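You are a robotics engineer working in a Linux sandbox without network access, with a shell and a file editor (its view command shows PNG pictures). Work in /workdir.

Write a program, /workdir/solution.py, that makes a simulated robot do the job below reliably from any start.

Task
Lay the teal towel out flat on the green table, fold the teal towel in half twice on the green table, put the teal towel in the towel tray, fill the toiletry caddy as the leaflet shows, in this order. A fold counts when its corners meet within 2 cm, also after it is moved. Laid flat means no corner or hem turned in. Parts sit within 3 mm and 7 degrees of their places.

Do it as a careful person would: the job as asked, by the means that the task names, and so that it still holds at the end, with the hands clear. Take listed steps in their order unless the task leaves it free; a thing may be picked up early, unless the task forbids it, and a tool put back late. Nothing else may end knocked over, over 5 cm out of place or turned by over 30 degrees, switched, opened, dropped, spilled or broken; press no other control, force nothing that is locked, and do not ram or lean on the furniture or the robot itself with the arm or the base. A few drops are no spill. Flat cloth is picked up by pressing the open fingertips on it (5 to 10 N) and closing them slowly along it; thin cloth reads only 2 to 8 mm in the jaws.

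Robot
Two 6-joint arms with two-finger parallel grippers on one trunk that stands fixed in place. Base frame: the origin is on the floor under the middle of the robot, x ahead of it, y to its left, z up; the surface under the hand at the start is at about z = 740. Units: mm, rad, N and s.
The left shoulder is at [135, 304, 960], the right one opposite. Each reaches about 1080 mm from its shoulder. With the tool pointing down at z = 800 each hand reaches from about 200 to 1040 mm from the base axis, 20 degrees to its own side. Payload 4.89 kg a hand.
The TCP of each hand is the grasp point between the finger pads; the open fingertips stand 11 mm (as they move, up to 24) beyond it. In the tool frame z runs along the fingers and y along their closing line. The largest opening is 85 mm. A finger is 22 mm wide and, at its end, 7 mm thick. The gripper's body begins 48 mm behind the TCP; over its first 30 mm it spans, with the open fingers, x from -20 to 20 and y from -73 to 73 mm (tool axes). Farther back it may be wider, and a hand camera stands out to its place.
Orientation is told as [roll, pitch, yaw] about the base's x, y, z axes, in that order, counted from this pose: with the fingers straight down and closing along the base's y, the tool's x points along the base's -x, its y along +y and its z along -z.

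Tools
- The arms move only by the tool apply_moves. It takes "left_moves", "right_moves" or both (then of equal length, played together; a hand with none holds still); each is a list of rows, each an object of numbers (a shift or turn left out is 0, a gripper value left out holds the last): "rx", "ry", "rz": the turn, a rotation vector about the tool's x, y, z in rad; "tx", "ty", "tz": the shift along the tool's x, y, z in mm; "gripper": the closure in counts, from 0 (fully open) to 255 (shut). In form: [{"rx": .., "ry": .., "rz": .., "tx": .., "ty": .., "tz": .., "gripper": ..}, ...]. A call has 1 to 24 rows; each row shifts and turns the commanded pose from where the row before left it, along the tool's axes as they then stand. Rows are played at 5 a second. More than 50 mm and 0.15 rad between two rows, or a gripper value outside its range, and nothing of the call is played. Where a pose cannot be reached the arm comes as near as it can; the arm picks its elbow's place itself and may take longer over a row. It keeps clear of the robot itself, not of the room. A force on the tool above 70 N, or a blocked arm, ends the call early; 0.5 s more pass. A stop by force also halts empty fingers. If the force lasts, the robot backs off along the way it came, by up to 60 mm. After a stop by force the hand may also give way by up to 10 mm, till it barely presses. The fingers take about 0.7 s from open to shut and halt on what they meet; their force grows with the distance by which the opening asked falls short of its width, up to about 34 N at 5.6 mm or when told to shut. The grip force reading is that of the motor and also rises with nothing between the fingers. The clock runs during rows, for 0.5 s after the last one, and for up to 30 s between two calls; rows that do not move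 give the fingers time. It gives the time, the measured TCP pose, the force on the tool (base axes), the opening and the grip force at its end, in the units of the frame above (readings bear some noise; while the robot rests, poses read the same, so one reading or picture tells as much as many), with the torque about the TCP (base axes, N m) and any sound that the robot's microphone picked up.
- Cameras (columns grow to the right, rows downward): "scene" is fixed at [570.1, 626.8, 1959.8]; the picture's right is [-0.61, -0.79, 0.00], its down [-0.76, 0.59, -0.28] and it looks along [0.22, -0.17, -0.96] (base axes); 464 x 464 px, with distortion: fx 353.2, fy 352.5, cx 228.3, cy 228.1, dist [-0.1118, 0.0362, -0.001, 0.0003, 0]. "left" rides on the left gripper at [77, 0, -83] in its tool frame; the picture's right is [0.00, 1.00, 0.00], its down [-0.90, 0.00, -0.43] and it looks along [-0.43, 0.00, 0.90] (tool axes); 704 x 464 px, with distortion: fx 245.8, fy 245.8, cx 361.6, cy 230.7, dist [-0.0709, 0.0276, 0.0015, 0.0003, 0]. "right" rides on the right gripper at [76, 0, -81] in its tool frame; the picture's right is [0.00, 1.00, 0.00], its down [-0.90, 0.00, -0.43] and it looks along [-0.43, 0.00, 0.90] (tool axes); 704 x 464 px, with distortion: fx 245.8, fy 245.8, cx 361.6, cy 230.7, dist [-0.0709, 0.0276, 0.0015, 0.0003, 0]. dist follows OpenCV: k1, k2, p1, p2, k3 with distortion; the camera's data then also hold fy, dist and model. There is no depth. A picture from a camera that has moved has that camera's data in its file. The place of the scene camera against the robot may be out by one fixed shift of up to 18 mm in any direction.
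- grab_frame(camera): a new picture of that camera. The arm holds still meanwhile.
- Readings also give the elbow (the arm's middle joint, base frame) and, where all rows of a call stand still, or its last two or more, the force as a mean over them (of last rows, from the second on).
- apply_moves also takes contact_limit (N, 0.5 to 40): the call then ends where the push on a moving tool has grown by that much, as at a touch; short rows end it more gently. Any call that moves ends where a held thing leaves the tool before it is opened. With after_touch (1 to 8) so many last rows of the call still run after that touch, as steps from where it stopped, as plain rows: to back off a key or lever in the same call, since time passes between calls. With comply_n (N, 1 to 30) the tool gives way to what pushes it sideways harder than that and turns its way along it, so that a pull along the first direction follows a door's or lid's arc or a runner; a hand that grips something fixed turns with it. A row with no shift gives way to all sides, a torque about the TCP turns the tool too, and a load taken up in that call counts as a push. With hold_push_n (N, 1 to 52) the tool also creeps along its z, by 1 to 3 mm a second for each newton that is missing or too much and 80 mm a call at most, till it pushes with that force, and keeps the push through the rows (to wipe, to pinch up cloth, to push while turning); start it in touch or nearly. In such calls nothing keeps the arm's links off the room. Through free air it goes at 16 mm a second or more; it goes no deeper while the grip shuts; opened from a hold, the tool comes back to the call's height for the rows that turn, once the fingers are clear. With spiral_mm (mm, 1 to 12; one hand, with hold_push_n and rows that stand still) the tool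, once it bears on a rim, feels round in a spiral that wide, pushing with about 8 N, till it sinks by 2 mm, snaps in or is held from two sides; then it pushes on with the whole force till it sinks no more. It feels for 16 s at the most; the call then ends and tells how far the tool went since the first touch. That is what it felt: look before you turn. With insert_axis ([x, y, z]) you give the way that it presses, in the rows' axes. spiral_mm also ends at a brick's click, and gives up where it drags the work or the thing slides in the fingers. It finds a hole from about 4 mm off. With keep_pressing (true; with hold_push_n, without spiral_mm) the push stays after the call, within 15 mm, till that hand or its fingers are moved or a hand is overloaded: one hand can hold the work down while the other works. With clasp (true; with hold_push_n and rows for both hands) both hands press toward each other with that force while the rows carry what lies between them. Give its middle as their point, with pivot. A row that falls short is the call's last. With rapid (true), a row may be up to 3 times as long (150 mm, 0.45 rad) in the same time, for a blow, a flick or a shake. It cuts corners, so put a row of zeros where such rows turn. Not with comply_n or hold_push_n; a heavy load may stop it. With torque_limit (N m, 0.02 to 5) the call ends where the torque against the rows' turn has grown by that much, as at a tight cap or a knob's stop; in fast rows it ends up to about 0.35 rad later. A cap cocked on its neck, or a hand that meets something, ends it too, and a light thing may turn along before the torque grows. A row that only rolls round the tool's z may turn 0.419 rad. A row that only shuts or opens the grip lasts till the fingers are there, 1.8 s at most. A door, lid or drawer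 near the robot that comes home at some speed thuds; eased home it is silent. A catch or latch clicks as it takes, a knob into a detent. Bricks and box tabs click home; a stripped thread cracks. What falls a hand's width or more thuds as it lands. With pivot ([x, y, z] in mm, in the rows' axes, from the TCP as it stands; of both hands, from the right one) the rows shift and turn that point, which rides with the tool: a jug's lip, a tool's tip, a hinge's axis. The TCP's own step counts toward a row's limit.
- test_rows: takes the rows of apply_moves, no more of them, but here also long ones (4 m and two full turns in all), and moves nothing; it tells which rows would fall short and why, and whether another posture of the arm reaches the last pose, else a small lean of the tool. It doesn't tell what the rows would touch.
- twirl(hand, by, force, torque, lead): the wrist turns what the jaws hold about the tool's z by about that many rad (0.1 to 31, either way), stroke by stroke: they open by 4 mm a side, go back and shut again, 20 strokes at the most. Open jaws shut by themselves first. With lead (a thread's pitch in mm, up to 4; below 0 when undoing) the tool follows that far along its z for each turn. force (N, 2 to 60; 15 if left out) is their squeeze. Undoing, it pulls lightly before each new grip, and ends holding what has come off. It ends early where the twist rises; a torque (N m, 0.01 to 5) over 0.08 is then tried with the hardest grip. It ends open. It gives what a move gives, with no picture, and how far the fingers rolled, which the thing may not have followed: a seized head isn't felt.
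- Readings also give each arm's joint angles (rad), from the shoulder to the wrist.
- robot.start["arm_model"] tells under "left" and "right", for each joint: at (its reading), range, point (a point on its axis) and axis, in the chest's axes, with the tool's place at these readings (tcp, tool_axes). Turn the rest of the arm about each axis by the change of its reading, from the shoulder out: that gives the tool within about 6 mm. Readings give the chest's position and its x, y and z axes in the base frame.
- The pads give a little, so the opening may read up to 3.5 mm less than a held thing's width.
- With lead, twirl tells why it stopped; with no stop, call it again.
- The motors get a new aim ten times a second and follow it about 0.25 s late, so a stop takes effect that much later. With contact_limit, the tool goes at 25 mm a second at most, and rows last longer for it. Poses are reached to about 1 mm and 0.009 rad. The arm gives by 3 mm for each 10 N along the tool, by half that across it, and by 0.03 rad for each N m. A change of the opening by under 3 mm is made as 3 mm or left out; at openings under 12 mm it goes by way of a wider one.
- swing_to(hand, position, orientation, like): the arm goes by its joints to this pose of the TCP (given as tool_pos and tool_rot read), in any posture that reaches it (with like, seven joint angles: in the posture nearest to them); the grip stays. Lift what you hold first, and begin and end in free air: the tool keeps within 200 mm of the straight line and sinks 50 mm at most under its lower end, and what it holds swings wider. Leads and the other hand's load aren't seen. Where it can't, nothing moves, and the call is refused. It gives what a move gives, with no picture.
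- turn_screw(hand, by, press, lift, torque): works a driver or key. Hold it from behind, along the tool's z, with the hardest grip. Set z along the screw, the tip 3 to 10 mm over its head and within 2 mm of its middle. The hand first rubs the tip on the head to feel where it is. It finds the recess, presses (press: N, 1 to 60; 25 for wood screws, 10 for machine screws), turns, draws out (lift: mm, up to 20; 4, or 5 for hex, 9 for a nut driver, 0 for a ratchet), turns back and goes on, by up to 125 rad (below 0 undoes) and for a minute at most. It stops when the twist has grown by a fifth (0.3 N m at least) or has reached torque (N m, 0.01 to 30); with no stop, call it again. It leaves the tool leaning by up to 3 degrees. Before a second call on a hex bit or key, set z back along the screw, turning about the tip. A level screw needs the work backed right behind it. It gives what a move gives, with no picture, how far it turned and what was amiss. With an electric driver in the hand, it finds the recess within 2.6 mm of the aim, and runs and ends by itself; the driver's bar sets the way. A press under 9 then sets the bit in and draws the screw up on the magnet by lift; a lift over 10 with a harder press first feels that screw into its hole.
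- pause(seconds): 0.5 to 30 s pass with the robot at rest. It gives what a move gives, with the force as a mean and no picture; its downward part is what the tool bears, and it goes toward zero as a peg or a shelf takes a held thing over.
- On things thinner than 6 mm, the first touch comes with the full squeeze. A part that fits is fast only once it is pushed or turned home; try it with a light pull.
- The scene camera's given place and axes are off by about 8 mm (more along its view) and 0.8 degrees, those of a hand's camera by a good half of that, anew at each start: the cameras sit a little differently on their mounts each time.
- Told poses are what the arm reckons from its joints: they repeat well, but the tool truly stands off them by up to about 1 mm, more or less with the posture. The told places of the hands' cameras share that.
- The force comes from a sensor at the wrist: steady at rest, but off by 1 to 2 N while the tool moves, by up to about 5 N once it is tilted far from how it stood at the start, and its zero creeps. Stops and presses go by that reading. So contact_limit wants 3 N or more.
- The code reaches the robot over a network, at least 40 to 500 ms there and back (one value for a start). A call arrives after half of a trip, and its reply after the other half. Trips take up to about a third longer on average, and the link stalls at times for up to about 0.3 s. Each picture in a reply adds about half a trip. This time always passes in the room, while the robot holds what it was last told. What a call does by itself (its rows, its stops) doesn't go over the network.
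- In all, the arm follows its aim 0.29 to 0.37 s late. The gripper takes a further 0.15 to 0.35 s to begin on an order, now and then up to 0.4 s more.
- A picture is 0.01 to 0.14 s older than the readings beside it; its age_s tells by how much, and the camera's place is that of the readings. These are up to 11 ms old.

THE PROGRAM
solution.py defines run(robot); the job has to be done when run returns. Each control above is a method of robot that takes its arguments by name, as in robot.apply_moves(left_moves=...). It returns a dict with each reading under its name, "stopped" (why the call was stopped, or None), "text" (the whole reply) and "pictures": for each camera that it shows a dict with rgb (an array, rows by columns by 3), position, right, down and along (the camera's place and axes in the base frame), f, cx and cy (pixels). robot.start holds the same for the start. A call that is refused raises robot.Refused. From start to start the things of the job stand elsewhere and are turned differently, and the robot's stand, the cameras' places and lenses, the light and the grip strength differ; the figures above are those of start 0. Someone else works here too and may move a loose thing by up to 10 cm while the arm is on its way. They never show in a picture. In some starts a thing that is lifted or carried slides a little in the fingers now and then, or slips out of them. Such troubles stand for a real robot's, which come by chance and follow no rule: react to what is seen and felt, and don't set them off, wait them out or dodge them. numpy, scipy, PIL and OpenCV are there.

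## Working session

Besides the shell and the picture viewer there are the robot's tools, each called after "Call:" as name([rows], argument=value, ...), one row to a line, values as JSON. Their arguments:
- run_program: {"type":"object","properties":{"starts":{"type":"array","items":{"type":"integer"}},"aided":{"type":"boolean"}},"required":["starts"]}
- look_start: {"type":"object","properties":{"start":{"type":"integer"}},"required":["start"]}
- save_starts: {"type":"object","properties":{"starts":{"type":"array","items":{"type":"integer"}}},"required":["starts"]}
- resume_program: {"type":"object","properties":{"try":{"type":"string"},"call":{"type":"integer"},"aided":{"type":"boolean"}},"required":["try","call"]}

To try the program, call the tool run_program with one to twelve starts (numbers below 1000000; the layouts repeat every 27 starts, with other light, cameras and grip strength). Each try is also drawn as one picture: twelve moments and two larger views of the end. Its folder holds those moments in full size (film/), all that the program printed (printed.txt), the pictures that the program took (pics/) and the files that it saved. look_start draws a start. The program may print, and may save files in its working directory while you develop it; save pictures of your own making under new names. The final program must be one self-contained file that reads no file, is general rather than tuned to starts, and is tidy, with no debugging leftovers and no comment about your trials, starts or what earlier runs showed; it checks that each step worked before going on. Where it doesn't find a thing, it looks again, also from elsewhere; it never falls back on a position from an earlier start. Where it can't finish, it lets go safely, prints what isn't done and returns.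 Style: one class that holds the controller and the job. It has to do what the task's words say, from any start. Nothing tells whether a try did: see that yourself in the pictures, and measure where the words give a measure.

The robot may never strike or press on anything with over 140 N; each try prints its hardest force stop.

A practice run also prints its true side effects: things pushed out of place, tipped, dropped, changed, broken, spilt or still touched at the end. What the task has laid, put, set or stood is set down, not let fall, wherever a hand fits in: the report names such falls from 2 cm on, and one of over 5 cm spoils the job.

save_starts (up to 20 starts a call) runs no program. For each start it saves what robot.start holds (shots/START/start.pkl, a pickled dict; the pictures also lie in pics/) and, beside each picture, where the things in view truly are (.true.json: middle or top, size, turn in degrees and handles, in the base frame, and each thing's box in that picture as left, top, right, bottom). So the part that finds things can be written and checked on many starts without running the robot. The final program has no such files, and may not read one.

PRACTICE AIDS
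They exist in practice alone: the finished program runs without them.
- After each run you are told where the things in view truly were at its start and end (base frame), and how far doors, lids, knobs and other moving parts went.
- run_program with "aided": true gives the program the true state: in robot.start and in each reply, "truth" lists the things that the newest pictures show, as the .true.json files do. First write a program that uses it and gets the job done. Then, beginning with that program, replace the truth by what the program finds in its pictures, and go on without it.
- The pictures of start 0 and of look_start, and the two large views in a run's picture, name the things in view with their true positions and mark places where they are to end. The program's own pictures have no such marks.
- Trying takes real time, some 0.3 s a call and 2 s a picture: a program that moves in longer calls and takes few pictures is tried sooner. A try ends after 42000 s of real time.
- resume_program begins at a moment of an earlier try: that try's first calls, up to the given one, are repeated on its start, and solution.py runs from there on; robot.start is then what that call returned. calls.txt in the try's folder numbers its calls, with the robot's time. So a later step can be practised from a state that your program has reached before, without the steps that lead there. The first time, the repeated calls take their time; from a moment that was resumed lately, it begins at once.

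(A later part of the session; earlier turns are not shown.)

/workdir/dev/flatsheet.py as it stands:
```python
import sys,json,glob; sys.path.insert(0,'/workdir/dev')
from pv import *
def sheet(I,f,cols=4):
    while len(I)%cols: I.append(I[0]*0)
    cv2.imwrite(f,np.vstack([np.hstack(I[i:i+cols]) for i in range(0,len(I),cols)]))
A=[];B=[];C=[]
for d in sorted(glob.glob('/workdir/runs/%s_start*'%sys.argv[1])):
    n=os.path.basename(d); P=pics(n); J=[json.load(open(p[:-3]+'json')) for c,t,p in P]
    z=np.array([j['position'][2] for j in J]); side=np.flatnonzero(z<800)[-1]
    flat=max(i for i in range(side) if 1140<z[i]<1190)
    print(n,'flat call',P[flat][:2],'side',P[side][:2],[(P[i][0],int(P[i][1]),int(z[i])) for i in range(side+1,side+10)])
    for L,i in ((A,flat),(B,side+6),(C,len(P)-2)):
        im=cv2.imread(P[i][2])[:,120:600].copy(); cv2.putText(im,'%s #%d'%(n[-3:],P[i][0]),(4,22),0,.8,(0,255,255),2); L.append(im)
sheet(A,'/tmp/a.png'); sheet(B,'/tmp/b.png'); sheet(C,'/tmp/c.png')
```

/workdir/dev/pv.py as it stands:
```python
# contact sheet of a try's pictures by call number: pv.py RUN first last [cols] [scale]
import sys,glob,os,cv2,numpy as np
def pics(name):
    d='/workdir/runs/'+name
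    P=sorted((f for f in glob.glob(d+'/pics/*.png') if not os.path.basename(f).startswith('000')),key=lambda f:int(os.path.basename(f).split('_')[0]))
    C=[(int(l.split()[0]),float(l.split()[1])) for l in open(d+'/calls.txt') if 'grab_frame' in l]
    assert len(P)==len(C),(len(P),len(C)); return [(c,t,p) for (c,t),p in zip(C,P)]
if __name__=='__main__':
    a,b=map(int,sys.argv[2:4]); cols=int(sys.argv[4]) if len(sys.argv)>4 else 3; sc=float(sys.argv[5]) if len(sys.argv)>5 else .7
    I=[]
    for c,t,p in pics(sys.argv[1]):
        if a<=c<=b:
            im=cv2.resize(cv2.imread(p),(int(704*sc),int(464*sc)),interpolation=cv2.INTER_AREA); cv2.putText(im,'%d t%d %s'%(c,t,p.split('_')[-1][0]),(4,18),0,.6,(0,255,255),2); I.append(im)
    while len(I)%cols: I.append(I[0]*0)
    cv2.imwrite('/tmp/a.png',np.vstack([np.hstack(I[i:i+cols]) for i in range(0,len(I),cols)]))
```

Call:
run_program(starts=[441,442,443,444,445,446,447,448,449,450,451,452])

```text
start 441: the program ran to its end; ended at 4216 s after 1496 calls; force stops 0; side effects: none; picture: runs/069_start441/film.png
truly, at the start (base frame, mm): teal towel middle [851.0, 348.0, 764.0], its own corners [[964.0, 350.0, 743.0], [827.0, 295.0, 742.0], [810.0, 226.0, 749.0], [872.0, 500.0, 746.0]], 26% lying open; green table top [993.0, 209.0, 740.0], turned -135.0 degrees; towel tray inside top [1063.0, 575.0, 746.0], turned -137.0 degrees; toiletry caddy middle [670.0, -4.0, 759.0], turned 135.0 degrees; shampoo bottle middle [670.0, 177.0, 787.0], turned -135.0 degrees; conditioner bottle middle [430.0, 167.0, 787.0], turned -70.0 degrees; shower gel bottle middle [614.0, 122.0, 787.0], turned -135.0 degrees; body lotion bottle middle [518.0, 103.0, 787.0], turned -35.0 degrees; soap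 dish middle [620.0, 227.0, 759.0], turned -135.0 degrees; lavender soap middle [571.0, 276.0, 758.0], turned -135.0 degrees; cotton bud pot middle [564.0, 171.0, 774.0], turned -135.0 degrees; pot lid middle [506.0, 235.0, 757.0], turned 156.0 degrees; lip balm tin middle [465.0, 124.0, 760.0], turned 33.0 degrees; toiletries board middle [615.0, 120.0, 744.0], turned -135.0 degrees
truly, at the end (base frame, mm): teal towel middle [1044.0, 584.0, 758.0], its own corners [[919.0, 595.0, 762.0], [925.0, 596.0, 775.0], [926.0, 606.0, 749.0], [920.0, 590.0, 750.0]], 26% lying open; green table top [993.0, 209.0, 740.0], turned -135.0 degrees; towel tray inside top [1063.0, 575.0, 746.0], turned -137.0 degrees; toiletry caddy middle [670.0, -4.0, 759.0], turned 135.0 degrees; shampoo bottle middle [696.0, -79.0, 797.0], turned 135.0 degrees; conditioner bottle middle [661.0, -45.0, 797.0], turned 132.0 degrees; shower gel bottle middle [627.0, -11.0, 797.0], turned 134.0 degrees; body lotion bottle middle [594.0, 22.0, 797.0], turned 132.0 degrees; soap dish middle [731.0, -27.0, 769.0], turned 135.0 degrees; lavender soap middle [732.0, -27.0, 781.0], turned 135.0 degrees; cotton bud pot middle [679.0, 25.0, 784.0], turned -135.0 degrees; pot lid middle [679.0, 25.0, 810.0], turned 156.0 degrees; lip balm tin middle [638.0, 67.0, 770.0], turned 33.0 degrees
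Trying again: the fingers did not catch the towel.
Folding again: the corners lie 33 mm apart.
Trying again: the towel slipped from the fingers.
Trying again: the towel slipped from the fingers.
Trying again: the towel slipped from the fingers.
Trying again: the towel slipped from the fingers.
Folding again: the outline after fold 2 is not neat.

start 442: the program ran to its end; ended at 1078 s after 522 calls; force stops 0; side effects: none; picture: runs/069_start442/film.png
truly, at the start (base frame, mm): teal towel middle [887.0, 243.0, 764.0], its own corners [[1000.0, 244.0, 743.0], [863.0, 190.0, 742.0], [845.0, 120.0, 749.0], [907.0, 394.0, 746.0]], 26% lying open; green table top [1029.0, 103.0, 740.0], turned -135.0 degrees; towel tray inside top [1077.0, 474.0, 746.0], turned -145.0 degrees; toiletry caddy middle [730.0, -60.0, 759.0], turned -134.0 degrees; shampoo bottle middle [706.0, 73.0, 787.0], turned -134.0 degrees; conditioner bottle middle [598.0, -13.0, 787.0], turned 146.0 degrees; shower gel bottle middle [666.0, 35.0, 787.0], turned -106.0 degrees; body lotion bottle middle [523.0, 8.0, 787.0], turned -13.0 degrees; soap dish middle [656.0, 122.0, 759.0], turned -134.0 degrees; lavender soap middle [606.0, 171.0, 758.0], turned -134.0 degrees; cotton bud pot middle [601.0, 65.0, 774.0], turned -134.0 degrees; pot lid middle [551.0, 114.0, 757.0], turned -134.0 degrees; lip balm tin middle [496.0, 57.0, 760.0], turned -134.0 degrees; toiletries board middle [652.0, 15.0, 744.0], turned -134.0 degrees
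truly, at the end (base frame, mm): teal towel middle [1061.0, 485.0, 757.0], its own corners [[950.0, 525.0, 770.0], [938.0, 515.0, 762.0], [940.0, 519.0, 755.0], [945.0, 516.0, 749.0]], 27% lying open; green table top [1029.0, 103.0, 740.0], turned -135.0 degrees; towel tray inside top [1077.0, 474.0, 746.0], turned -145.0 degrees; toiletry caddy middle [730.0, -61.0, 759.0], turned -134.0 degrees; shampoo bottle middle [805.0, -33.0, 797.0], turned -134.0 degrees; conditioner bottle middle [771.0, -67.0, 797.0], turned -137.0 degrees; shower gel bottle middle [737.0, -102.0, 797.0], turned -135.0 degrees; body lotion bottle middle [704.0, -137.0, 797.0], turned -135.0 degrees; soap dish middle [753.0, 0.0, 769.0], turned -134.0 degrees; lavender soap middle [752.0, 1.0, 781.0], turned -135.0 degrees; cotton bud pot middle [701.0, -52.0, 784.0], turned -134.0 degrees; pot lid middle [701.0, -52.0, 810.0], turned -132.0 degrees; lip balm tin middle [660.0, -94.0, 770.0], turned -133.0 degrees

start 443: the program ran to its end; ended at 1669 s after 772 calls; force stops 0; side effects: none; picture: runs/069_start443/film.png
truly, at the start (base frame, mm): teal towel middle [816.0, 455.0, 764.0], its own corners [[929.0, 456.0, 743.0], [792.0, 402.0, 742.0], [774.0, 332.0, 749.0], [836.0, 606.0, 746.0]], 26% lying open; green table top [958.0, 315.0, 740.0], turned -135.0 degrees; towel tray inside top [1066.0, 690.0, 746.0], turned -113.0 degrees; toiletry caddy middle [639.0, 138.0, 759.0], turned -140.0 degrees; shampoo bottle middle [618.0, 246.0, 787.0], turned 109.0 degrees; conditioner bottle middle [508.0, 172.0, 787.0], turned -140.0 degrees; shower gel bottle middle [569.0, 223.0, 787.0], turned -140.0 degrees; body lotion bottle middle [467.0,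 261.0, 787.0], turned 103.0 degrees; soap dish middle [585.0, 327.0, 759.0], turned -140.0 degrees; lavender soap middle [523.0, 391.0, 758.0], turned -1.0 degrees; cotton bud pot middle [524.0, 277.0, 774.0], turned -140.0 degrees; pot lid middle [479.0, 331.0, 757.0], turned -140.0 degrees; lip balm tin middle [421.0, 295.0, 760.0], turned -13.0 degrees; toiletries board middle [570.0, 221.0, 744.0], turned -140.0 degrees
truly, at the end (base frame, mm): teal towel middle [1042.0, 690.0, 758.0], its own corners [[921.0, 647.0, 753.0], [924.0, 658.0, 749.0], [933.0, 655.0, 767.0], [925.0, 649.0, 760.0]], 27% lying open; green table top [958.0, 315.0, 740.0], turned -135.0 degrees; towel tray inside top [1066.0, 690.0, 746.0], turned -113.0 degrees; toiletry caddy middle [639.0, 138.0, 759.0], turned -141.0 degrees; shampoo bottle middle [717.0, 156.0, 797.0], turned -141.0 degrees; conditioner bottle middle [679.0, 125.0, 797.0], turned -141.0 degrees; shower gel bottle middle [642.0, 96.0, 797.0], turned -141.0 degrees; body lotion bottle middle [606.0, 65.0, 797.0], turned -139.0 degrees; soap dish middle [668.0, 197.0, 769.0], turned -141.0 degrees; lavender soap middle [669.0, 198.0, 781.0], turned 39.0 degrees; cotton bud pot middle [611.0, 150.0, 784.0], turned -146.0 degrees; pot lid middle [611.0, 150.0, 810.0], turned -146.0 degrees; lip balm tin middle [566.0, 114.0, 770.0], turned -18.0 degrees
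Folding again: the corners lie 21 mm apart.
Trying again: the fingers caught only one layer.

start 444: the program ran to its end; ended at 1180 s after 550 calls; force stops 0; side effects: none; picture: runs/069_start444/film.png
truly, at the start (base frame, mm): teal towel middle [851.0, 278.0, 764.0], its own corners [[964.0, 280.0, 743.0], [827.0, 225.0, 742.0], [810.0, 155.0, 749.0], [872.0, 429.0, 746.0]], 26% lying open; green table top [993.0, 138.0, 740.0], turned -135.0 degrees; towel tray inside top [1104.0, 468.0, 746.0], turned -163.0 degrees; toiletry caddy middle [726.0, 9.0, 759.0], turned 48.0 degrees; shampoo bottle middle [670.0, 107.0, 787.0], turned -135.0 degrees; conditioner bottle middle [578.0, -52.0, 787.0], turned -100.0 degrees; shower gel bottle middle [614.0, 51.0, 787.0], turned -135.0 degrees; body lotion bottle middle [507.0, 21.0, 787.0], turned 30.0 degrees; soap dish middle [620.0, 156.0, 759.0], turned -135.0 degrees; lavender soap middle [571.0, 206.0, 758.0], turned -135.0 degrees; cotton bud pot middle [564.0, 101.0, 774.0], turned -135.0 degrees; pot lid middle [515.0, 150.0, 757.0], turned -135.0 degrees; lip balm tin middle [463.0, 105.0, 760.0], turned 67.0 degrees; toiletries board middle [615.0, 50.0, 744.0], turned -135.0 degrees
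truly, at the end (base frame, mm): teal towel middle [1095.0, 488.0, 757.0], its own corners [[997.0, 555.0, 771.0], [981.0, 552.0, 759.0], [989.0, 549.0, 754.0], [995.0, 548.0, 749.0]], 28% lying open; green table top [993.0, 138.0, 740.0], turned -135.0 degrees; towel tray inside top [1104.0, 468.0, 746.0], turned -163.0 degrees; toiletry caddy middle [729.0, 11.0, 759.0], turned 49.0 degrees; shampoo bottle middle [656.0, -21.0, 797.0], turned 50.0 degrees; conditioner bottle middle [688.0, 15.0, 797.0], turned 49.0 degrees; shower gel bottle middle [719.0, 52.0, 797.0], turned 48.0 degrees; body lotion bottle middle [750.0, 88.0, 797.0], turned 48.0 degrees; soap dish middle [711.0, -52.0, 769.0], turned -131.0 degrees; lavender soap middle [711.0, -52.0, 781.0], turned -130.0 degrees; cotton bud pot middle [760.0, 4.0, 784.0], turned -130.0 degrees; pot lid middle [760.0, 4.0, 810.0], turned -131.0 degrees; lip balm tin middle [798.0, 48.0, 770.0], turned 65.0 degrees

start 445: the program ran to its end; ended at 1454 s after 679 calls; force stops 0; side effects: none; picture: runs/069_start445/film.png
truly, at the start (base frame, mm): teal towel middle [816.0, 455.0, 764.0], its own corners [[929.0, 457.0, 743.0], [792.0, 402.0, 742.0], [774.0, 332.0, 749.0], [836.0, 606.0, 746.0]], 26% lying open; green table top [958.0, 315.0, 740.0], turned -135.0 degrees; towel tray inside top [1056.0, 699.0, 746.0], turned -130.0 degrees; toiletry caddy middle [656.0, 150.0, 759.0], turned -135.0 degrees; shampoo bottle middle [634.0, 284.0, 787.0], turned -135.0 degrees; conditioner bottle middle [426.0, 168.0, 755.0], turned -54.0 degrees; shower gel bottle middle [578.0, 228.0, 787.0], turned -135.0 degrees; body lotion bottle middle [543.0, 183.0, 787.0], turned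 100.0 degrees; soap dish middle [585.0, 333.0, 759.0], turned -135.0 degrees; lavender soap middle [535.0, 383.0, 758.0], turned -135.0 degrees; cotton bud pot middle [529.0, 277.0, 774.0], turned -135.0 degrees; pot lid middle [474.0, 338.0, 757.0], turned -75.0 degrees; lip balm tin middle [431.0, 257.0, 760.0], turned 171.0 degrees; toiletries board middle [580.0, 226.0, 744.0], turned -135.0 degrees
truly, at the end (base frame, mm): teal towel middle [1035.0, 712.0, 758.0], its own corners [[915.0, 717.0, 771.0], [908.0, 706.0, 760.0], [913.0, 702.0, 754.0], [918.0, 707.0, 749.0]], 27% lying open; green table top [958.0, 315.0, 740.0], turned -135.0 degrees; towel tray inside top [1056.0, 699.0, 746.0], turned -130.0 degrees; toiletry caddy middle [656.0, 150.0, 759.0], turned -135.0 degrees; shampoo bottle middle [731.0, 176.0, 797.0], turned -135.0 degrees; conditioner bottle middle [698.0, 143.0, 797.0], turned -133.0 degrees; shower gel bottle middle [664.0, 109.0, 797.0], turned -134.0 degrees; body lotion bottle middle [631.0, 74.0, 797.0], turned -135.0 degrees; soap dish middle [679.0, 212.0, 769.0], turned -135.0 degrees; lavender soap middle [680.0, 213.0, 781.0], turned -135.0 degrees; cotton bud pot middle [627.0, 159.0, 784.0], turned -134.0 degrees; pot lid middle [627.0, 159.0, 810.0], turned -74.0 degrees; lip balm tin middle [586.0, 119.0, 770.0], turned 172.0 degrees
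Folding again: the corners lie 24 mm apart.

start 446: the program ran to its end; ended at 1732 s after 706 calls; force stops 0; side effects: none; picture: runs/069_start446/film.png
truly, at the start (base frame, mm): teal towel middle [816.0, 455.0, 764.0], its own corners [[929.0, 456.0, 743.0], [792.0, 402.0, 742.0], [774.0, 332.0, 749.0], [836.0, 606.0, 746.0]], 26% lying open; green table top [958.0, 315.0, 740.0], turned -135.0 degrees; towel tray inside top [1094.0, 678.0, 746.0], turned -142.0 degrees; toiletry caddy middle [656.0, 150.0, 759.0], turned -135.0 degrees; shampoo bottle middle [619.0, 284.0, 787.0], turned 6.0 degrees; conditioner bottle middle [535.0, 172.0, 787.0], turned -98.0 degrees; shower gel bottle middle [578.0, 228.0, 787.0], turned -135.0 degrees; body lotion bottle middle [465.0, 209.0, 787.0], turned 49.0 degrees; soap dish middle [585.0, 333.0, 759.0], turned -135.0 degrees; lavender soap middle [535.0, 383.0, 758.0], turned -135.0 degrees; cotton bud pot middle [529.0, 277.0, 774.0], turned -135.0 degrees; pot lid middle [455.0, 327.0, 757.0], turned -113.0 degrees; lip balm tin middle [424.0, 271.0, 760.0], turned -135.0 degrees; toiletries board middle [580.0, 226.0, 744.0], turned -135.0 degrees
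truly, at the end (base frame, mm): teal towel middle [1077.0, 697.0, 757.0], its own corners [[952.0, 714.0, 756.0], [962.0, 717.0, 749.0], [964.0, 723.0, 770.0], [950.0, 720.0, 761.0]], 27% lying open; green table top [958.0, 315.0, 740.0], turned -135.0 degrees; towel tray inside top [1094.0, 678.0, 746.0], turned -142.0 degrees; toiletry caddy middle [656.0, 150.0, 759.0], turned -135.0 degrees; shampoo bottle middle [732.0, 177.0, 797.0], turned -135.0 degrees; conditioner bottle middle [698.0, 143.0, 797.0], turned -134.0 degrees; shower gel bottle middle [664.0, 108.0, 797.0], turned -137.0 degrees; body lotion bottle middle [631.0, 75.0, 797.0], turned -134.0 degrees; soap dish middle [679.0, 212.0, 769.0], turned -135.0 degrees; lavender soap middle [679.0, 212.0, 781.0], turned -135.0 degrees; cotton bud pot middle [628.0, 160.0, 784.0], turned -134.0 degrees; pot lid middle [628.0, 160.0, 810.0], turned -113.0 degrees; lip balm tin middle [587.0, 118.0, 770.0], turned -104.0 degrees
Folding again: the corners lie 27 mm apart.

start 447: the program ran to its end; ended at 1236 s after 580 calls; force stops 0; side effects: none; picture: runs/069_start447/film.png
truly, at the start (base frame, mm): teal towel middle [887.0, 243.0, 764.0], its own corners [[1000.0, 244.0, 743.0], [863.0, 190.0, 742.0], [845.0, 120.0, 749.0], [907.0, 394.0, 746.0]], 26% lying open; green table top [1029.0, 103.0, 740.0], turned -135.0 degrees; towel tray inside top [1115.0, 446.0, 746.0], turned -162.0 degrees; toiletry caddy middle [763.0, -48.0, 759.0], turned -145.0 degrees; shampoo bottle middle [685.0, 39.0, 787.0], turned 114.0 degrees; conditioner bottle middle [578.0, -51.0, 787.0], turned -107.0 degrees; shower gel bottle middle [625.0, -13.0, 787.0], turned 1.0 degrees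; body lotion bottle middle [549.0, 31.0, 787.0], turned -157.0 degrees; soap dish middle [649.0, 116.0, 759.0], turned -137.0 degrees; lavender soap middle [582.0, 155.0, 758.0], turned 118.0 degrees; cotton bud pot middle [591.0, 62.0, 774.0], turned -137.0 degrees; pot lid middle [543.0, 113.0, 757.0], turned -137.0 degrees; lip balm tin middle [485.0, 59.0, 760.0], turned -137.0 degrees; toiletries board middle [640.0, 10.0, 744.0], turned -137.0 degrees
truly, at the end (base frame, mm): teal towel middle [1103.0, 465.0, 757.0], its own corners [[1007.0, 538.0, 772.0], [994.0, 531.0, 762.0], [998.0, 527.0, 756.0], [1004.0, 533.0, 749.0]], 27% lying open; green table top [1029.0, 103.0, 740.0], turned -135.0 degrees; towel tray inside top [1115.0, 446.0, 746.0], turned -162.0 degrees; toiletry caddy middle [763.0, -48.0, 759.0], turned -145.0 degrees; shampoo bottle middle [842.0, -35.0, 797.0], turned -146.0 degrees; conditioner bottle middle [803.0, -63.0, 797.0], turned -147.0 degrees; shower gel bottle middle [763.0, -90.0, 797.0], turned -146.0 degrees; body lotion bottle middle [723.0, -118.0, 797.0], turned -144.0 degrees; soap dish middle [797.0, 8.0, 769.0], turned -145.0 degrees; lavender soap middle [798.0, 9.0, 781.0], turned 34.0 degrees; cotton bud pot middle [736.0, -33.0, 784.0], turned -133.0 degrees; pot lid middle [736.0, -34.0, 810.0], turned -87.0 degrees; lip balm tin middle [688.0, -66.0, 770.0], turned -132.0 degrees
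Trying again: the shampoo slipped from the fingers.
Trying again: the conditioner slipped from the fingers.

start 448: the program ran to its end; ended at 1121 s after 558 calls; force stops 0; side effects: none; picture: runs/069_start448/film.png
truly, at the start (base frame, mm): teal towel middle [887.0, 242.0, 764.0], its own corners [[1000.0, 244.0, 743.0], [863.0, 189.0, 742.0], [845.0, 120.0, 749.0], [907.0, 394.0, 746.0]], 26% lying open; green table top [1029.0, 103.0, 740.0], turned -135.0 degrees; towel tray inside top [1111.0, 481.0, 746.0], turned -115.0 degrees; toiletry caddy middle [679.0, -137.0, 759.0], turned -140.0 degrees; shampoo bottle middle [655.0, 110.0, 787.0], turned 79.0 degrees; conditioner bottle middle [623.0, -23.0, 787.0], turned -148.0 degrees; shower gel bottle middle [789.0, -23.0, 787.0], turned -44.0 degrees; body lotion bottle middle [518.0, -4.0, 787.0], turned -161.0 degrees; soap dish middle [600.0, 59.0, 759.0], turned 53.0 degrees; lavender soap middle [606.0, 170.0, 758.0], turned -135.0 degrees; cotton bud pot middle [729.0, 11.0, 774.0], turned 41.0 degrees; pot lid middle [535.0, 110.0, 757.0], turned -161.0 degrees; lip balm tin middle [494.0, 59.0, 760.0], turned -135.0 degrees; toiletries board middle [651.0, 14.0, 744.0], turned -135.0 degrees
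truly, at the end (base frame, mm): teal towel middle [1087.0, 481.0, 758.0], its own corners [[971.0, 444.0, 760.0], [973.0, 460.0, 767.0], [966.0, 462.0, 749.0], [968.0, 451.0, 754.0]], 27% lying open; green table top [1029.0, 103.0, 740.0], turned -135.0 degrees; towel tray inside top [1111.0, 481.0, 746.0], turned -115.0 degrees; toiletry caddy middle [679.0, -138.0, 759.0], turned -141.0 degrees; shampoo bottle middle [757.0, -119.0, 797.0], turned -140.0 degrees; conditioner bottle middle [720.0, -149.0, 797.0], turned -141.0 degrees; shower gel bottle middle [683.0, -180.0, 797.0], turned -142.0 degrees; body lotion bottle middle [646.0, -210.0, 797.0], turned -141.0 degrees; soap dish middle [708.0, -78.0, 769.0], turned 40.0 degrees; lavender soap middle [708.0, -78.0, 781.0], turned -140.0 degrees; cotton bud pot middle [650.0, -125.0, 784.0], turned 36.0 degrees; pot lid middle [650.0, -125.0, 810.0], turned -167.0 degrees; lip balm tin middle [607.0, -163.0, 770.0], turned -110.0 degrees

start 449: the program ran to its end; ended at 4150 s after 1732 calls; force stops 0; side effects: none; picture: runs/069_start449/film.png
truly, at the start (base frame, mm): teal towel middle [887.0, 242.0, 764.0], its own corners [[1000.0, 244.0, 743.0], [863.0, 189.0, 742.0], [845.0, 120.0, 749.0], [907.0, 394.0, 746.0]], 26% lying open; green table top [1029.0, 103.0, 740.0], turned -135.0 degrees; towel tray inside top [1110.0, 441.0, 746.0], turned -145.0 degrees; toiletry caddy middle [727.0, -62.0, 759.0], turned -135.0 degrees; shampoo bottle middle [705.0, 71.0, 787.0], turned -135.0 degrees; conditioner bottle middle [606.0, -52.0, 787.0], turned 45.0 degrees; shower gel bottle middle [661.0, 36.0, 787.0], turned 59.0 degrees; body lotion bottle middle [527.0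, -15.0, 787.0], turned 51.0 degrees; soap dish middle [646.0, 121.0, 759.0], turned 145.0 degrees; lavender soap middle [606.0, 170.0, 758.0], turned -135.0 degrees; cotton bud pot middle [600.0, 65.0, 774.0], turned -135.0 degrees; pot lid middle [547.0, 147.0, 757.0], turned 55.0 degrees; lip balm tin middle [502.0, 96.0, 760.0], turned 49.0 degrees; toiletries board middle [651.0, 14.0, 744.0], turned -135.0 degrees
truly, at the end (base frame, mm): teal towel middle [1090.0, 455.0, 757.0], its own corners [[979.0, 492.0, 770.0], [970.0, 479.0, 763.0], [970.0, 485.0, 755.0], [973.0, 492.0, 749.0]], 26% lying open; green table top [1029.0, 103.0, 740.0], turned -135.0 degrees; towel tray inside top [1110.0, 441.0, 746.0], turned -145.0 degrees; toiletry caddy middle [727.0, -62.0, 759.0], turned -135.0 degrees; shampoo bottle middle [803.0, -37.0, 797.0], turned -136.0 degrees; conditioner bottle middle [769.0, -70.0, 797.0], turned -136.0 degrees; shower gel bottle middle [734.0, -104.0, 797.0], turned -138.0 degrees; body lotion bottle middle [700.0, -138.0, 797.0], turned -137.0 degrees; soap dish middle [750.0, -1.0, 769.0], turned -135.0 degrees; lavender soap middle [750.0, -1.0, 781.0], turned -135.0 degrees; cotton bud pot middle [698.0, -53.0, 784.0], turned -135.0 degrees; pot lid middle [698.0, -53.0, 810.0], turned 26.0 degrees; lip balm tin middle [657.0, -94.0, 770.0], turned 49.0 degrees
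Trying again: the towel slipped from the fingers.
Trying again: the towel slipped from the fingers.
Trying again: the towel slipped from the fingers.
Trying again: the fingers did not catch the towel.
Folding again: the corners lie 19 mm apart.
Folding again: the corners lie 18 mm apart.
Trying again: the towel slipped from the fingers.
Trying again: the towel slipped from the fingers.
Folding again: the corners lie 22 mm apart.
Folding again: the corners lie 21 mm apart.

start 450: the program ran to its end; ended at 2506 s after 1122 calls; force stops 0; side effects: none; picture: runs/069_start450/film.png
truly, at the start (base frame, mm): teal towel middle [816.0, 455.0, 764.0], its own corners [[929.0, 456.0, 743.0], [792.0, 402.0, 742.0], [774.0, 332.0, 749.0], [836.0, 606.0, 746.0]], 26% lying open; green table top [958.0, 315.0, 740.0], turned -135.0 degrees; towel tray inside top [1056.0, 618.0, 746.0], turned -154.0 degrees; toiletry caddy middle [656.0, 150.0, 759.0], turned -135.0 degrees; shampoo bottle middle [634.0, 284.0, 787.0], turned -135.0 degrees; conditioner bottle middle [523.0, 172.0, 787.0], turned -135.0 degrees; shower gel bottle middle [582.0, 241.0, 787.0], turned -173.0 degrees; body lotion bottle middle [473.0, 221.0, 787.0], turned -135.0 degrees; soap dish middle [585.0, 333.0, 759.0], turned -135.0 degrees; lavender soap middle [500.0, 371.0, 758.0], turned -156.0 degrees; cotton bud pot middle [529.0, 277.0, 774.0], turned -135.0 degrees; pot lid middle [470.0, 301.0, 757.0], turned 59.0 degrees; lip balm tin middle [407.0, 252.0, 760.0], turned -51.0 degrees; toiletries board middle [580.0, 226.0, 744.0], turned -135.0 degrees
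truly, at the end (base frame, mm): teal towel middle [1043.0, 633.0, 757.0], its own corners [[935.0, 686.0, 749.0], [927.0, 683.0, 756.0], [924.0, 678.0, 761.0], [940.0, 681.0, 771.0]], 27% lying open; green table top [958.0, 315.0, 740.0], turned -135.0 degrees; towel tray inside top [1056.0, 618.0, 746.0], turned -154.0 degrees; toiletry caddy middle [656.0, 150.0, 759.0], turned -135.0 degrees; shampoo bottle middle [732.0, 177.0, 797.0], turned -137.0 degrees; conditioner bottle middle [698.0, 142.0, 797.0], turned -135.0 degrees; shower gel bottle middle [665.0, 108.0, 797.0], turned -133.0 degrees; body lotion bottle middle [630.0, 74.0, 797.0], turned -136.0 degrees; soap dish middle [680.0, 211.0, 769.0], turned -135.0 degrees; lavender soap middle [680.0, 212.0, 781.0], turned -135.0 degrees; cotton bud pot middle [627.0, 158.0, 784.0], turned -136.0 degrees; pot lid middle [628.0, 158.0, 810.0], turned 58.0 degrees; lip balm tin middle [587.0, 117.0, 770.0], turned -55.0 degrees
Trying again: the fingers caught only one layer.
Folding again: the corners lie 21 mm apart.
Trying again: the fingers caught only one layer.
Folding again: a corner is hidden.

start 451: the program ran to its end; ended at 1341 s after 533 calls; force stops 0; side effects: none; picture: runs/069_start451/film.png
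truly, at the start (base frame, mm): teal towel middle [816.0, 455.0, 764.0], its own corners [[929.0, 456.0, 743.0], [792.0, 402.0, 742.0], [774.0, 332.0, 749.0], [836.0, 606.0, 746.0]], 26% lying open; green table top [958.0, 315.0, 740.0], turned -135.0 degrees; towel tray inside top [1054.0, 677.0, 746.0], turned -141.0 degrees; toiletry caddy middle [658.0, 150.0, 759.0], turned -133.0 degrees; shampoo bottle middle [619.0, 261.0, 787.0], turned 6.0 degrees; conditioner bottle middle [515.0, 167.0, 787.0], turned -136.0 degrees; shower gel bottle middle [564.0, 237.0, 787.0], turned -66.0 degrees; body lotion bottle middle [462.0, 191.0, 787.0], turned 87.0 degrees; soap dish middle [580.0, 327.0, 759.0], turned -136.0 degrees; lavender soap middle [511.0, 372.0, 758.0], turned 121.0 degrees; cotton bud pot middle [523.0, 272.0, 774.0], turned -136.0 degrees; pot lid middle [475.0, 323.0, 757.0], turned -136.0 degrees; lip balm tin middle [444.0, 272.0, 760.0], turned 149.0 degrees; toiletries board middle [573.0, 221.0, 744.0], turned -136.0 degrees
truly, at the end (base frame, mm): teal towel middle [1037.0, 692.0, 757.0], its own corners [[925.0, 725.0, 769.0], [910.0, 714.0, 763.0], [913.0, 715.0, 756.0], [922.0, 710.0, 749.0]], 27% lying open; green table top [958.0, 315.0, 740.0], turned -135.0 degrees; towel tray inside top [1054.0, 677.0, 746.0], turned -141.0 degrees; toiletry caddy middle [658.0, 150.0, 759.0], turned -133.0 degrees; shampoo bottle middle [733.0, 178.0, 797.0], turned -132.0 degrees; conditioner bottle middle [700.0, 143.0, 797.0], turned -133.0 degrees; shower gel bottle middle [668.0, 108.0, 797.0], turned -134.0 degrees; body lotion bottle middle [635.0, 72.0, 797.0], turned -131.0 degrees; soap dish middle [679.0, 212.0, 769.0], turned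 -133.0 degrees; lavender soap middle [680.0, 212.0, 781.0], turned 47.0 degrees; cotton bud pot middle [630.0, 158.0, 784.0], turned -135.0 degrees; pot lid middle [630.0, 157.0, 810.0], turned -179.0 degrees; lip balm tin middle [590.0, 115.0, 770.0], turned -164.0 degrees
Trying again: the shower gel slipped from the fingers.

start 452: the program ran to its end; ended at 2033 s after 780 calls; force stops 0; side effects: none; picture: runs/069_start452/film.png
truly, at the start (base frame, mm): teal towel middle [887.0, 243.0, 764.0], its own corners [[1000.0, 244.0, 743.0], [863.0, 190.0, 742.0], [845.0, 120.0, 750.0], [903.0, 384.0, 761.0]], 26% lying open; green table top [1029.0, 103.0, 740.0], turned -135.0 degrees; towel tray inside top [1095.0, 436.0, 746.0], turned -113.0 degrees; toiletry caddy middle [721.0, -70.0, 759.0], turned -137.0 degrees; shampoo bottle middle [703.0, 64.0, 787.0], turned -137.0 degrees; conditioner bottle middle [588.0, -44.0, 787.0], turned -137.0 degrees; shower gel bottle middle [416.0, 26.0, 755.0], turned 132.0 degrees; body lotion bottle middle [523.0, -12.0, 787.0], turned -132.0 degrees; soap dish middle [655.0, 115.0, 759.0], turned -137.0 degrees; lavender soap middle [669.0, 18.0, 758.0], turned -62.0 degrees; cotton bud pot middle [598.0, 61.0, 774.0], turned -137.0 degrees; pot lid middle [550.0, 112.0, 757.0], turned -137.0 degrees; lip balm tin middle [518.0, 63.0, 760.0], turned -165.0 degrees; toiletries board middle [647.0, 9.0, 744.0], turned -137.0 degrees
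truly, at the end (base frame, mm): teal towel middle [1070.0, 436.0, 757.0], its own corners [[950.0, 398.0, 755.0], [953.0, 402.0, 749.0], [957.0, 407.0, 770.0], [951.0, 394.0, 760.0]], 27% lying open; green table top [1029.0, 103.0, 740.0], turned -135.0 degrees; towel tray inside top [1095.0, 436.0, 746.0], turned -113.0 degrees; toiletry caddy middle [721.0, -70.0, 759.0], turned -137.0 degrees; shampoo bottle middle [798.0, -47.0, 797.0], turned -136.0 degrees; conditioner bottle middle [763.0, -78.0, 797.0], turned -137.0 degrees; shower gel bottle middle [728.0, -112.0, 797.0], turned -137.0 degrees; body lotion bottle middle [692.0, -145.0, 797.0], turned -138.0 degrees; soap dish middle [746.0, -9.0, 769.0], turned -137.0 degrees; lavender soap middle [746.0, -8.0, 781.0], turned -137.0 degrees; cotton bud pot middle [693.0, -60.0, 784.0], turned -138.0 degrees; pot lid middle [692.0, -60.0, 810.0], turned -139.0 degrees; lip balm tin middle [650.0, -99.0, 770.0], turned -122.0 degrees
Folding again: the corners lie 20 mm apart.
Trying again: the soap dish slipped from the fingers.
```

```bash
cd /workdir; ls; ls dev src; wc -l solution.py; cat src/*.py | diff - solution.py && echo same; python3 dev/flatsheet.py 069
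```

```text
__pycache__
dev
pics
runs
shots
solution.py
solution_056.py
solution_061.py
src
src_027
src_029
src_030
src_031
src_032
src_035
src_042
src_045
src_048
src_049
src_051
src_053
src_054
src_056
src_061
src_069
start0
dev:
bal.py
base.py
build.sh
cal021.pkl
drapep.py
e1.py
e10.py
e11.py
e12.py
e13.py
e14.py
e15.py
e16.py
e17.py
e18.py
e19.py
e2.py
e3.py
e4.py
e5.py
e6.py
e7.py
e8.py
e9.py
f1.py
f1b.py
f2.py
f3.py
flatsheet.py
fold1stat.py
foldstat.py
judge.py
lab1.py
lab2.py
labels.py
lane.py
last.sh
lay.py
lay2.py
layouts.py
leaf.py
leaf2.py
lg.sh
map.py
mk.py
mkx.py
mock.py
mock2.py
mont.py
off.py
oo.py
ortho.py
pinchstat.py
pk.py
pv.py
r1.py
r10.py
r11.py
r12.py
r13.py
r2.py
r3.py
r4.py
r5.py
r6.py
r7.py
r8.py
r9.py
reachtab.py
replay.py
rx.py
sees.py
sheet.py
stack.py
t1.py
tail1.py
tail2.py
tailp.py
tails.py
tailt.py
tailv.py
takes.py
tray2.py
traytab.py
v1.py
v2.py
v3.py
v4.py
v5.py
vis.py
x1.py
x2.py
x3.py

src:
00_head.py
10_motion.py
20_see.py
30_towel.py
35_job.py
40_caddy.py
90_run.py
1730 solution.py
same
069_start441 flat call (1059, 3215.5) side (1139, 3416.4) [(1142, 3424, 1111), (1144, 3427, 1110), (1151, 3446, 973), (1153, 3449, 973), (1171, 3497, 1032), (1173, 3500, 1032), (1175, 3503, 1111), (1177, 3506, 1111), (1181, 3521, 1051)]
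069_start442 flat call (85, 209.5) side (165, 385.5) [(168, 392, 1110), (170, 394, 1111), (177, 410, 973), (179, 412, 973), (197, 452, 1032), (199, 454, 1032), (201, 457, 1110), (203, 459, 1111), (207, 472, 1051)]
069_start443 flat call (346, 867.3) side (405, 978.0) [(408, 984, 1110), (410, 986, 1111), (417, 1001, 973), (419, 1003, 973), (437, 1045, 1032), (439, 1047, 1032), (441, 1050, 1110), (443, 1051, 1111), (445, 1053, 1111)]
069_start444 flat call (85, 223.1) side (165, 400.2) [(168, 407, 1111), (170, 409, 1111), (177, 425, 973), (179, 427, 974), (196, 467, 1033), (198, 470, 1033), (200, 472, 1111), (202, 474, 1111), (206, 487, 1051)]
069_start445 flat call (238, 585.5) side (319, 759.5) [(322, 766, 1111), (324, 768, 1111), (331, 783, 975), (333, 785, 973), (351, 826, 1032), (353, 828, 1032), (355, 830, 1111), (357, 833, 1111), (361, 847, 1051)]
069_start446 flat call (283, 777.8) side (366, 971.5) [(369, 979, 1111), (371, 981, 1111), (378, 998, 973), (380, 1001, 974), (398, 1048, 1032), (400, 1051, 1032), (402, 1054, 1111), (404, 1056, 1110), (408, 1070, 1050)]
069_start447 flat call (85, 220.1) side (165, 400.1) [(168, 407, 1111), (170, 409, 1111), (177, 425, 973), (179, 427, 973), (196, 467, 1033), (198, 469, 1033), (200, 471, 1111), (202, 474, 1110), (206, 487, 1052)]
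069_start448 flat call (104, 249.0) side (184, 414.2) [(187, 421, 1110), (189, 422, 1109), (196, 437, 971), (198, 439, 973), (216, 480, 1031), (218, 482, 1032), (220, 484, 1060), (222, 486, 1061), (224, 488, 1110)]
069_start449 flat call (1299, 3303.6) side (1379, 3471.8) [(1382, 3478, 1110), (1384, 3480, 1110), (1391, 3495, 974), (1393, 3497, 972), (1411, 3538, 1032), (1413, 3540, 1031), (1415, 3542, 1111), (1417, 3544, 1110), (1421, 3557, 1051)]
069_start450 flat call (701, 1745.2) side (781, 1904.5) [(784, 1910, 1111), (786, 1912, 1111), (793, 1927, 973), (795, 1928, 973), (813, 1966, 1031), (815, 1967, 1032), (817, 1969, 1111), (819, 1971, 1111), (823, 1983, 1053)]
069_start451 flat call (85, 257.4) side (166, 468.1) [(169, 476, 1111), (171, 479, 1113), (178, 497, 974), (180, 500, 974), (198, 548, 1033), (200, 551, 1033), (202, 554, 1112), (204, 557, 1112), (208, 572, 1051)]
069_start452 flat call (289, 844.1) side (369, 1048.9) [(372, 1056, 1111), (374, 1060, 1111), (381, 1079, 974), (383, 1082, 973), (401, 1131, 1032), (403, 1134, 1032), (405, 1137, 1111), (407, 1140, 1110), (411, 1155, 1050)]
```

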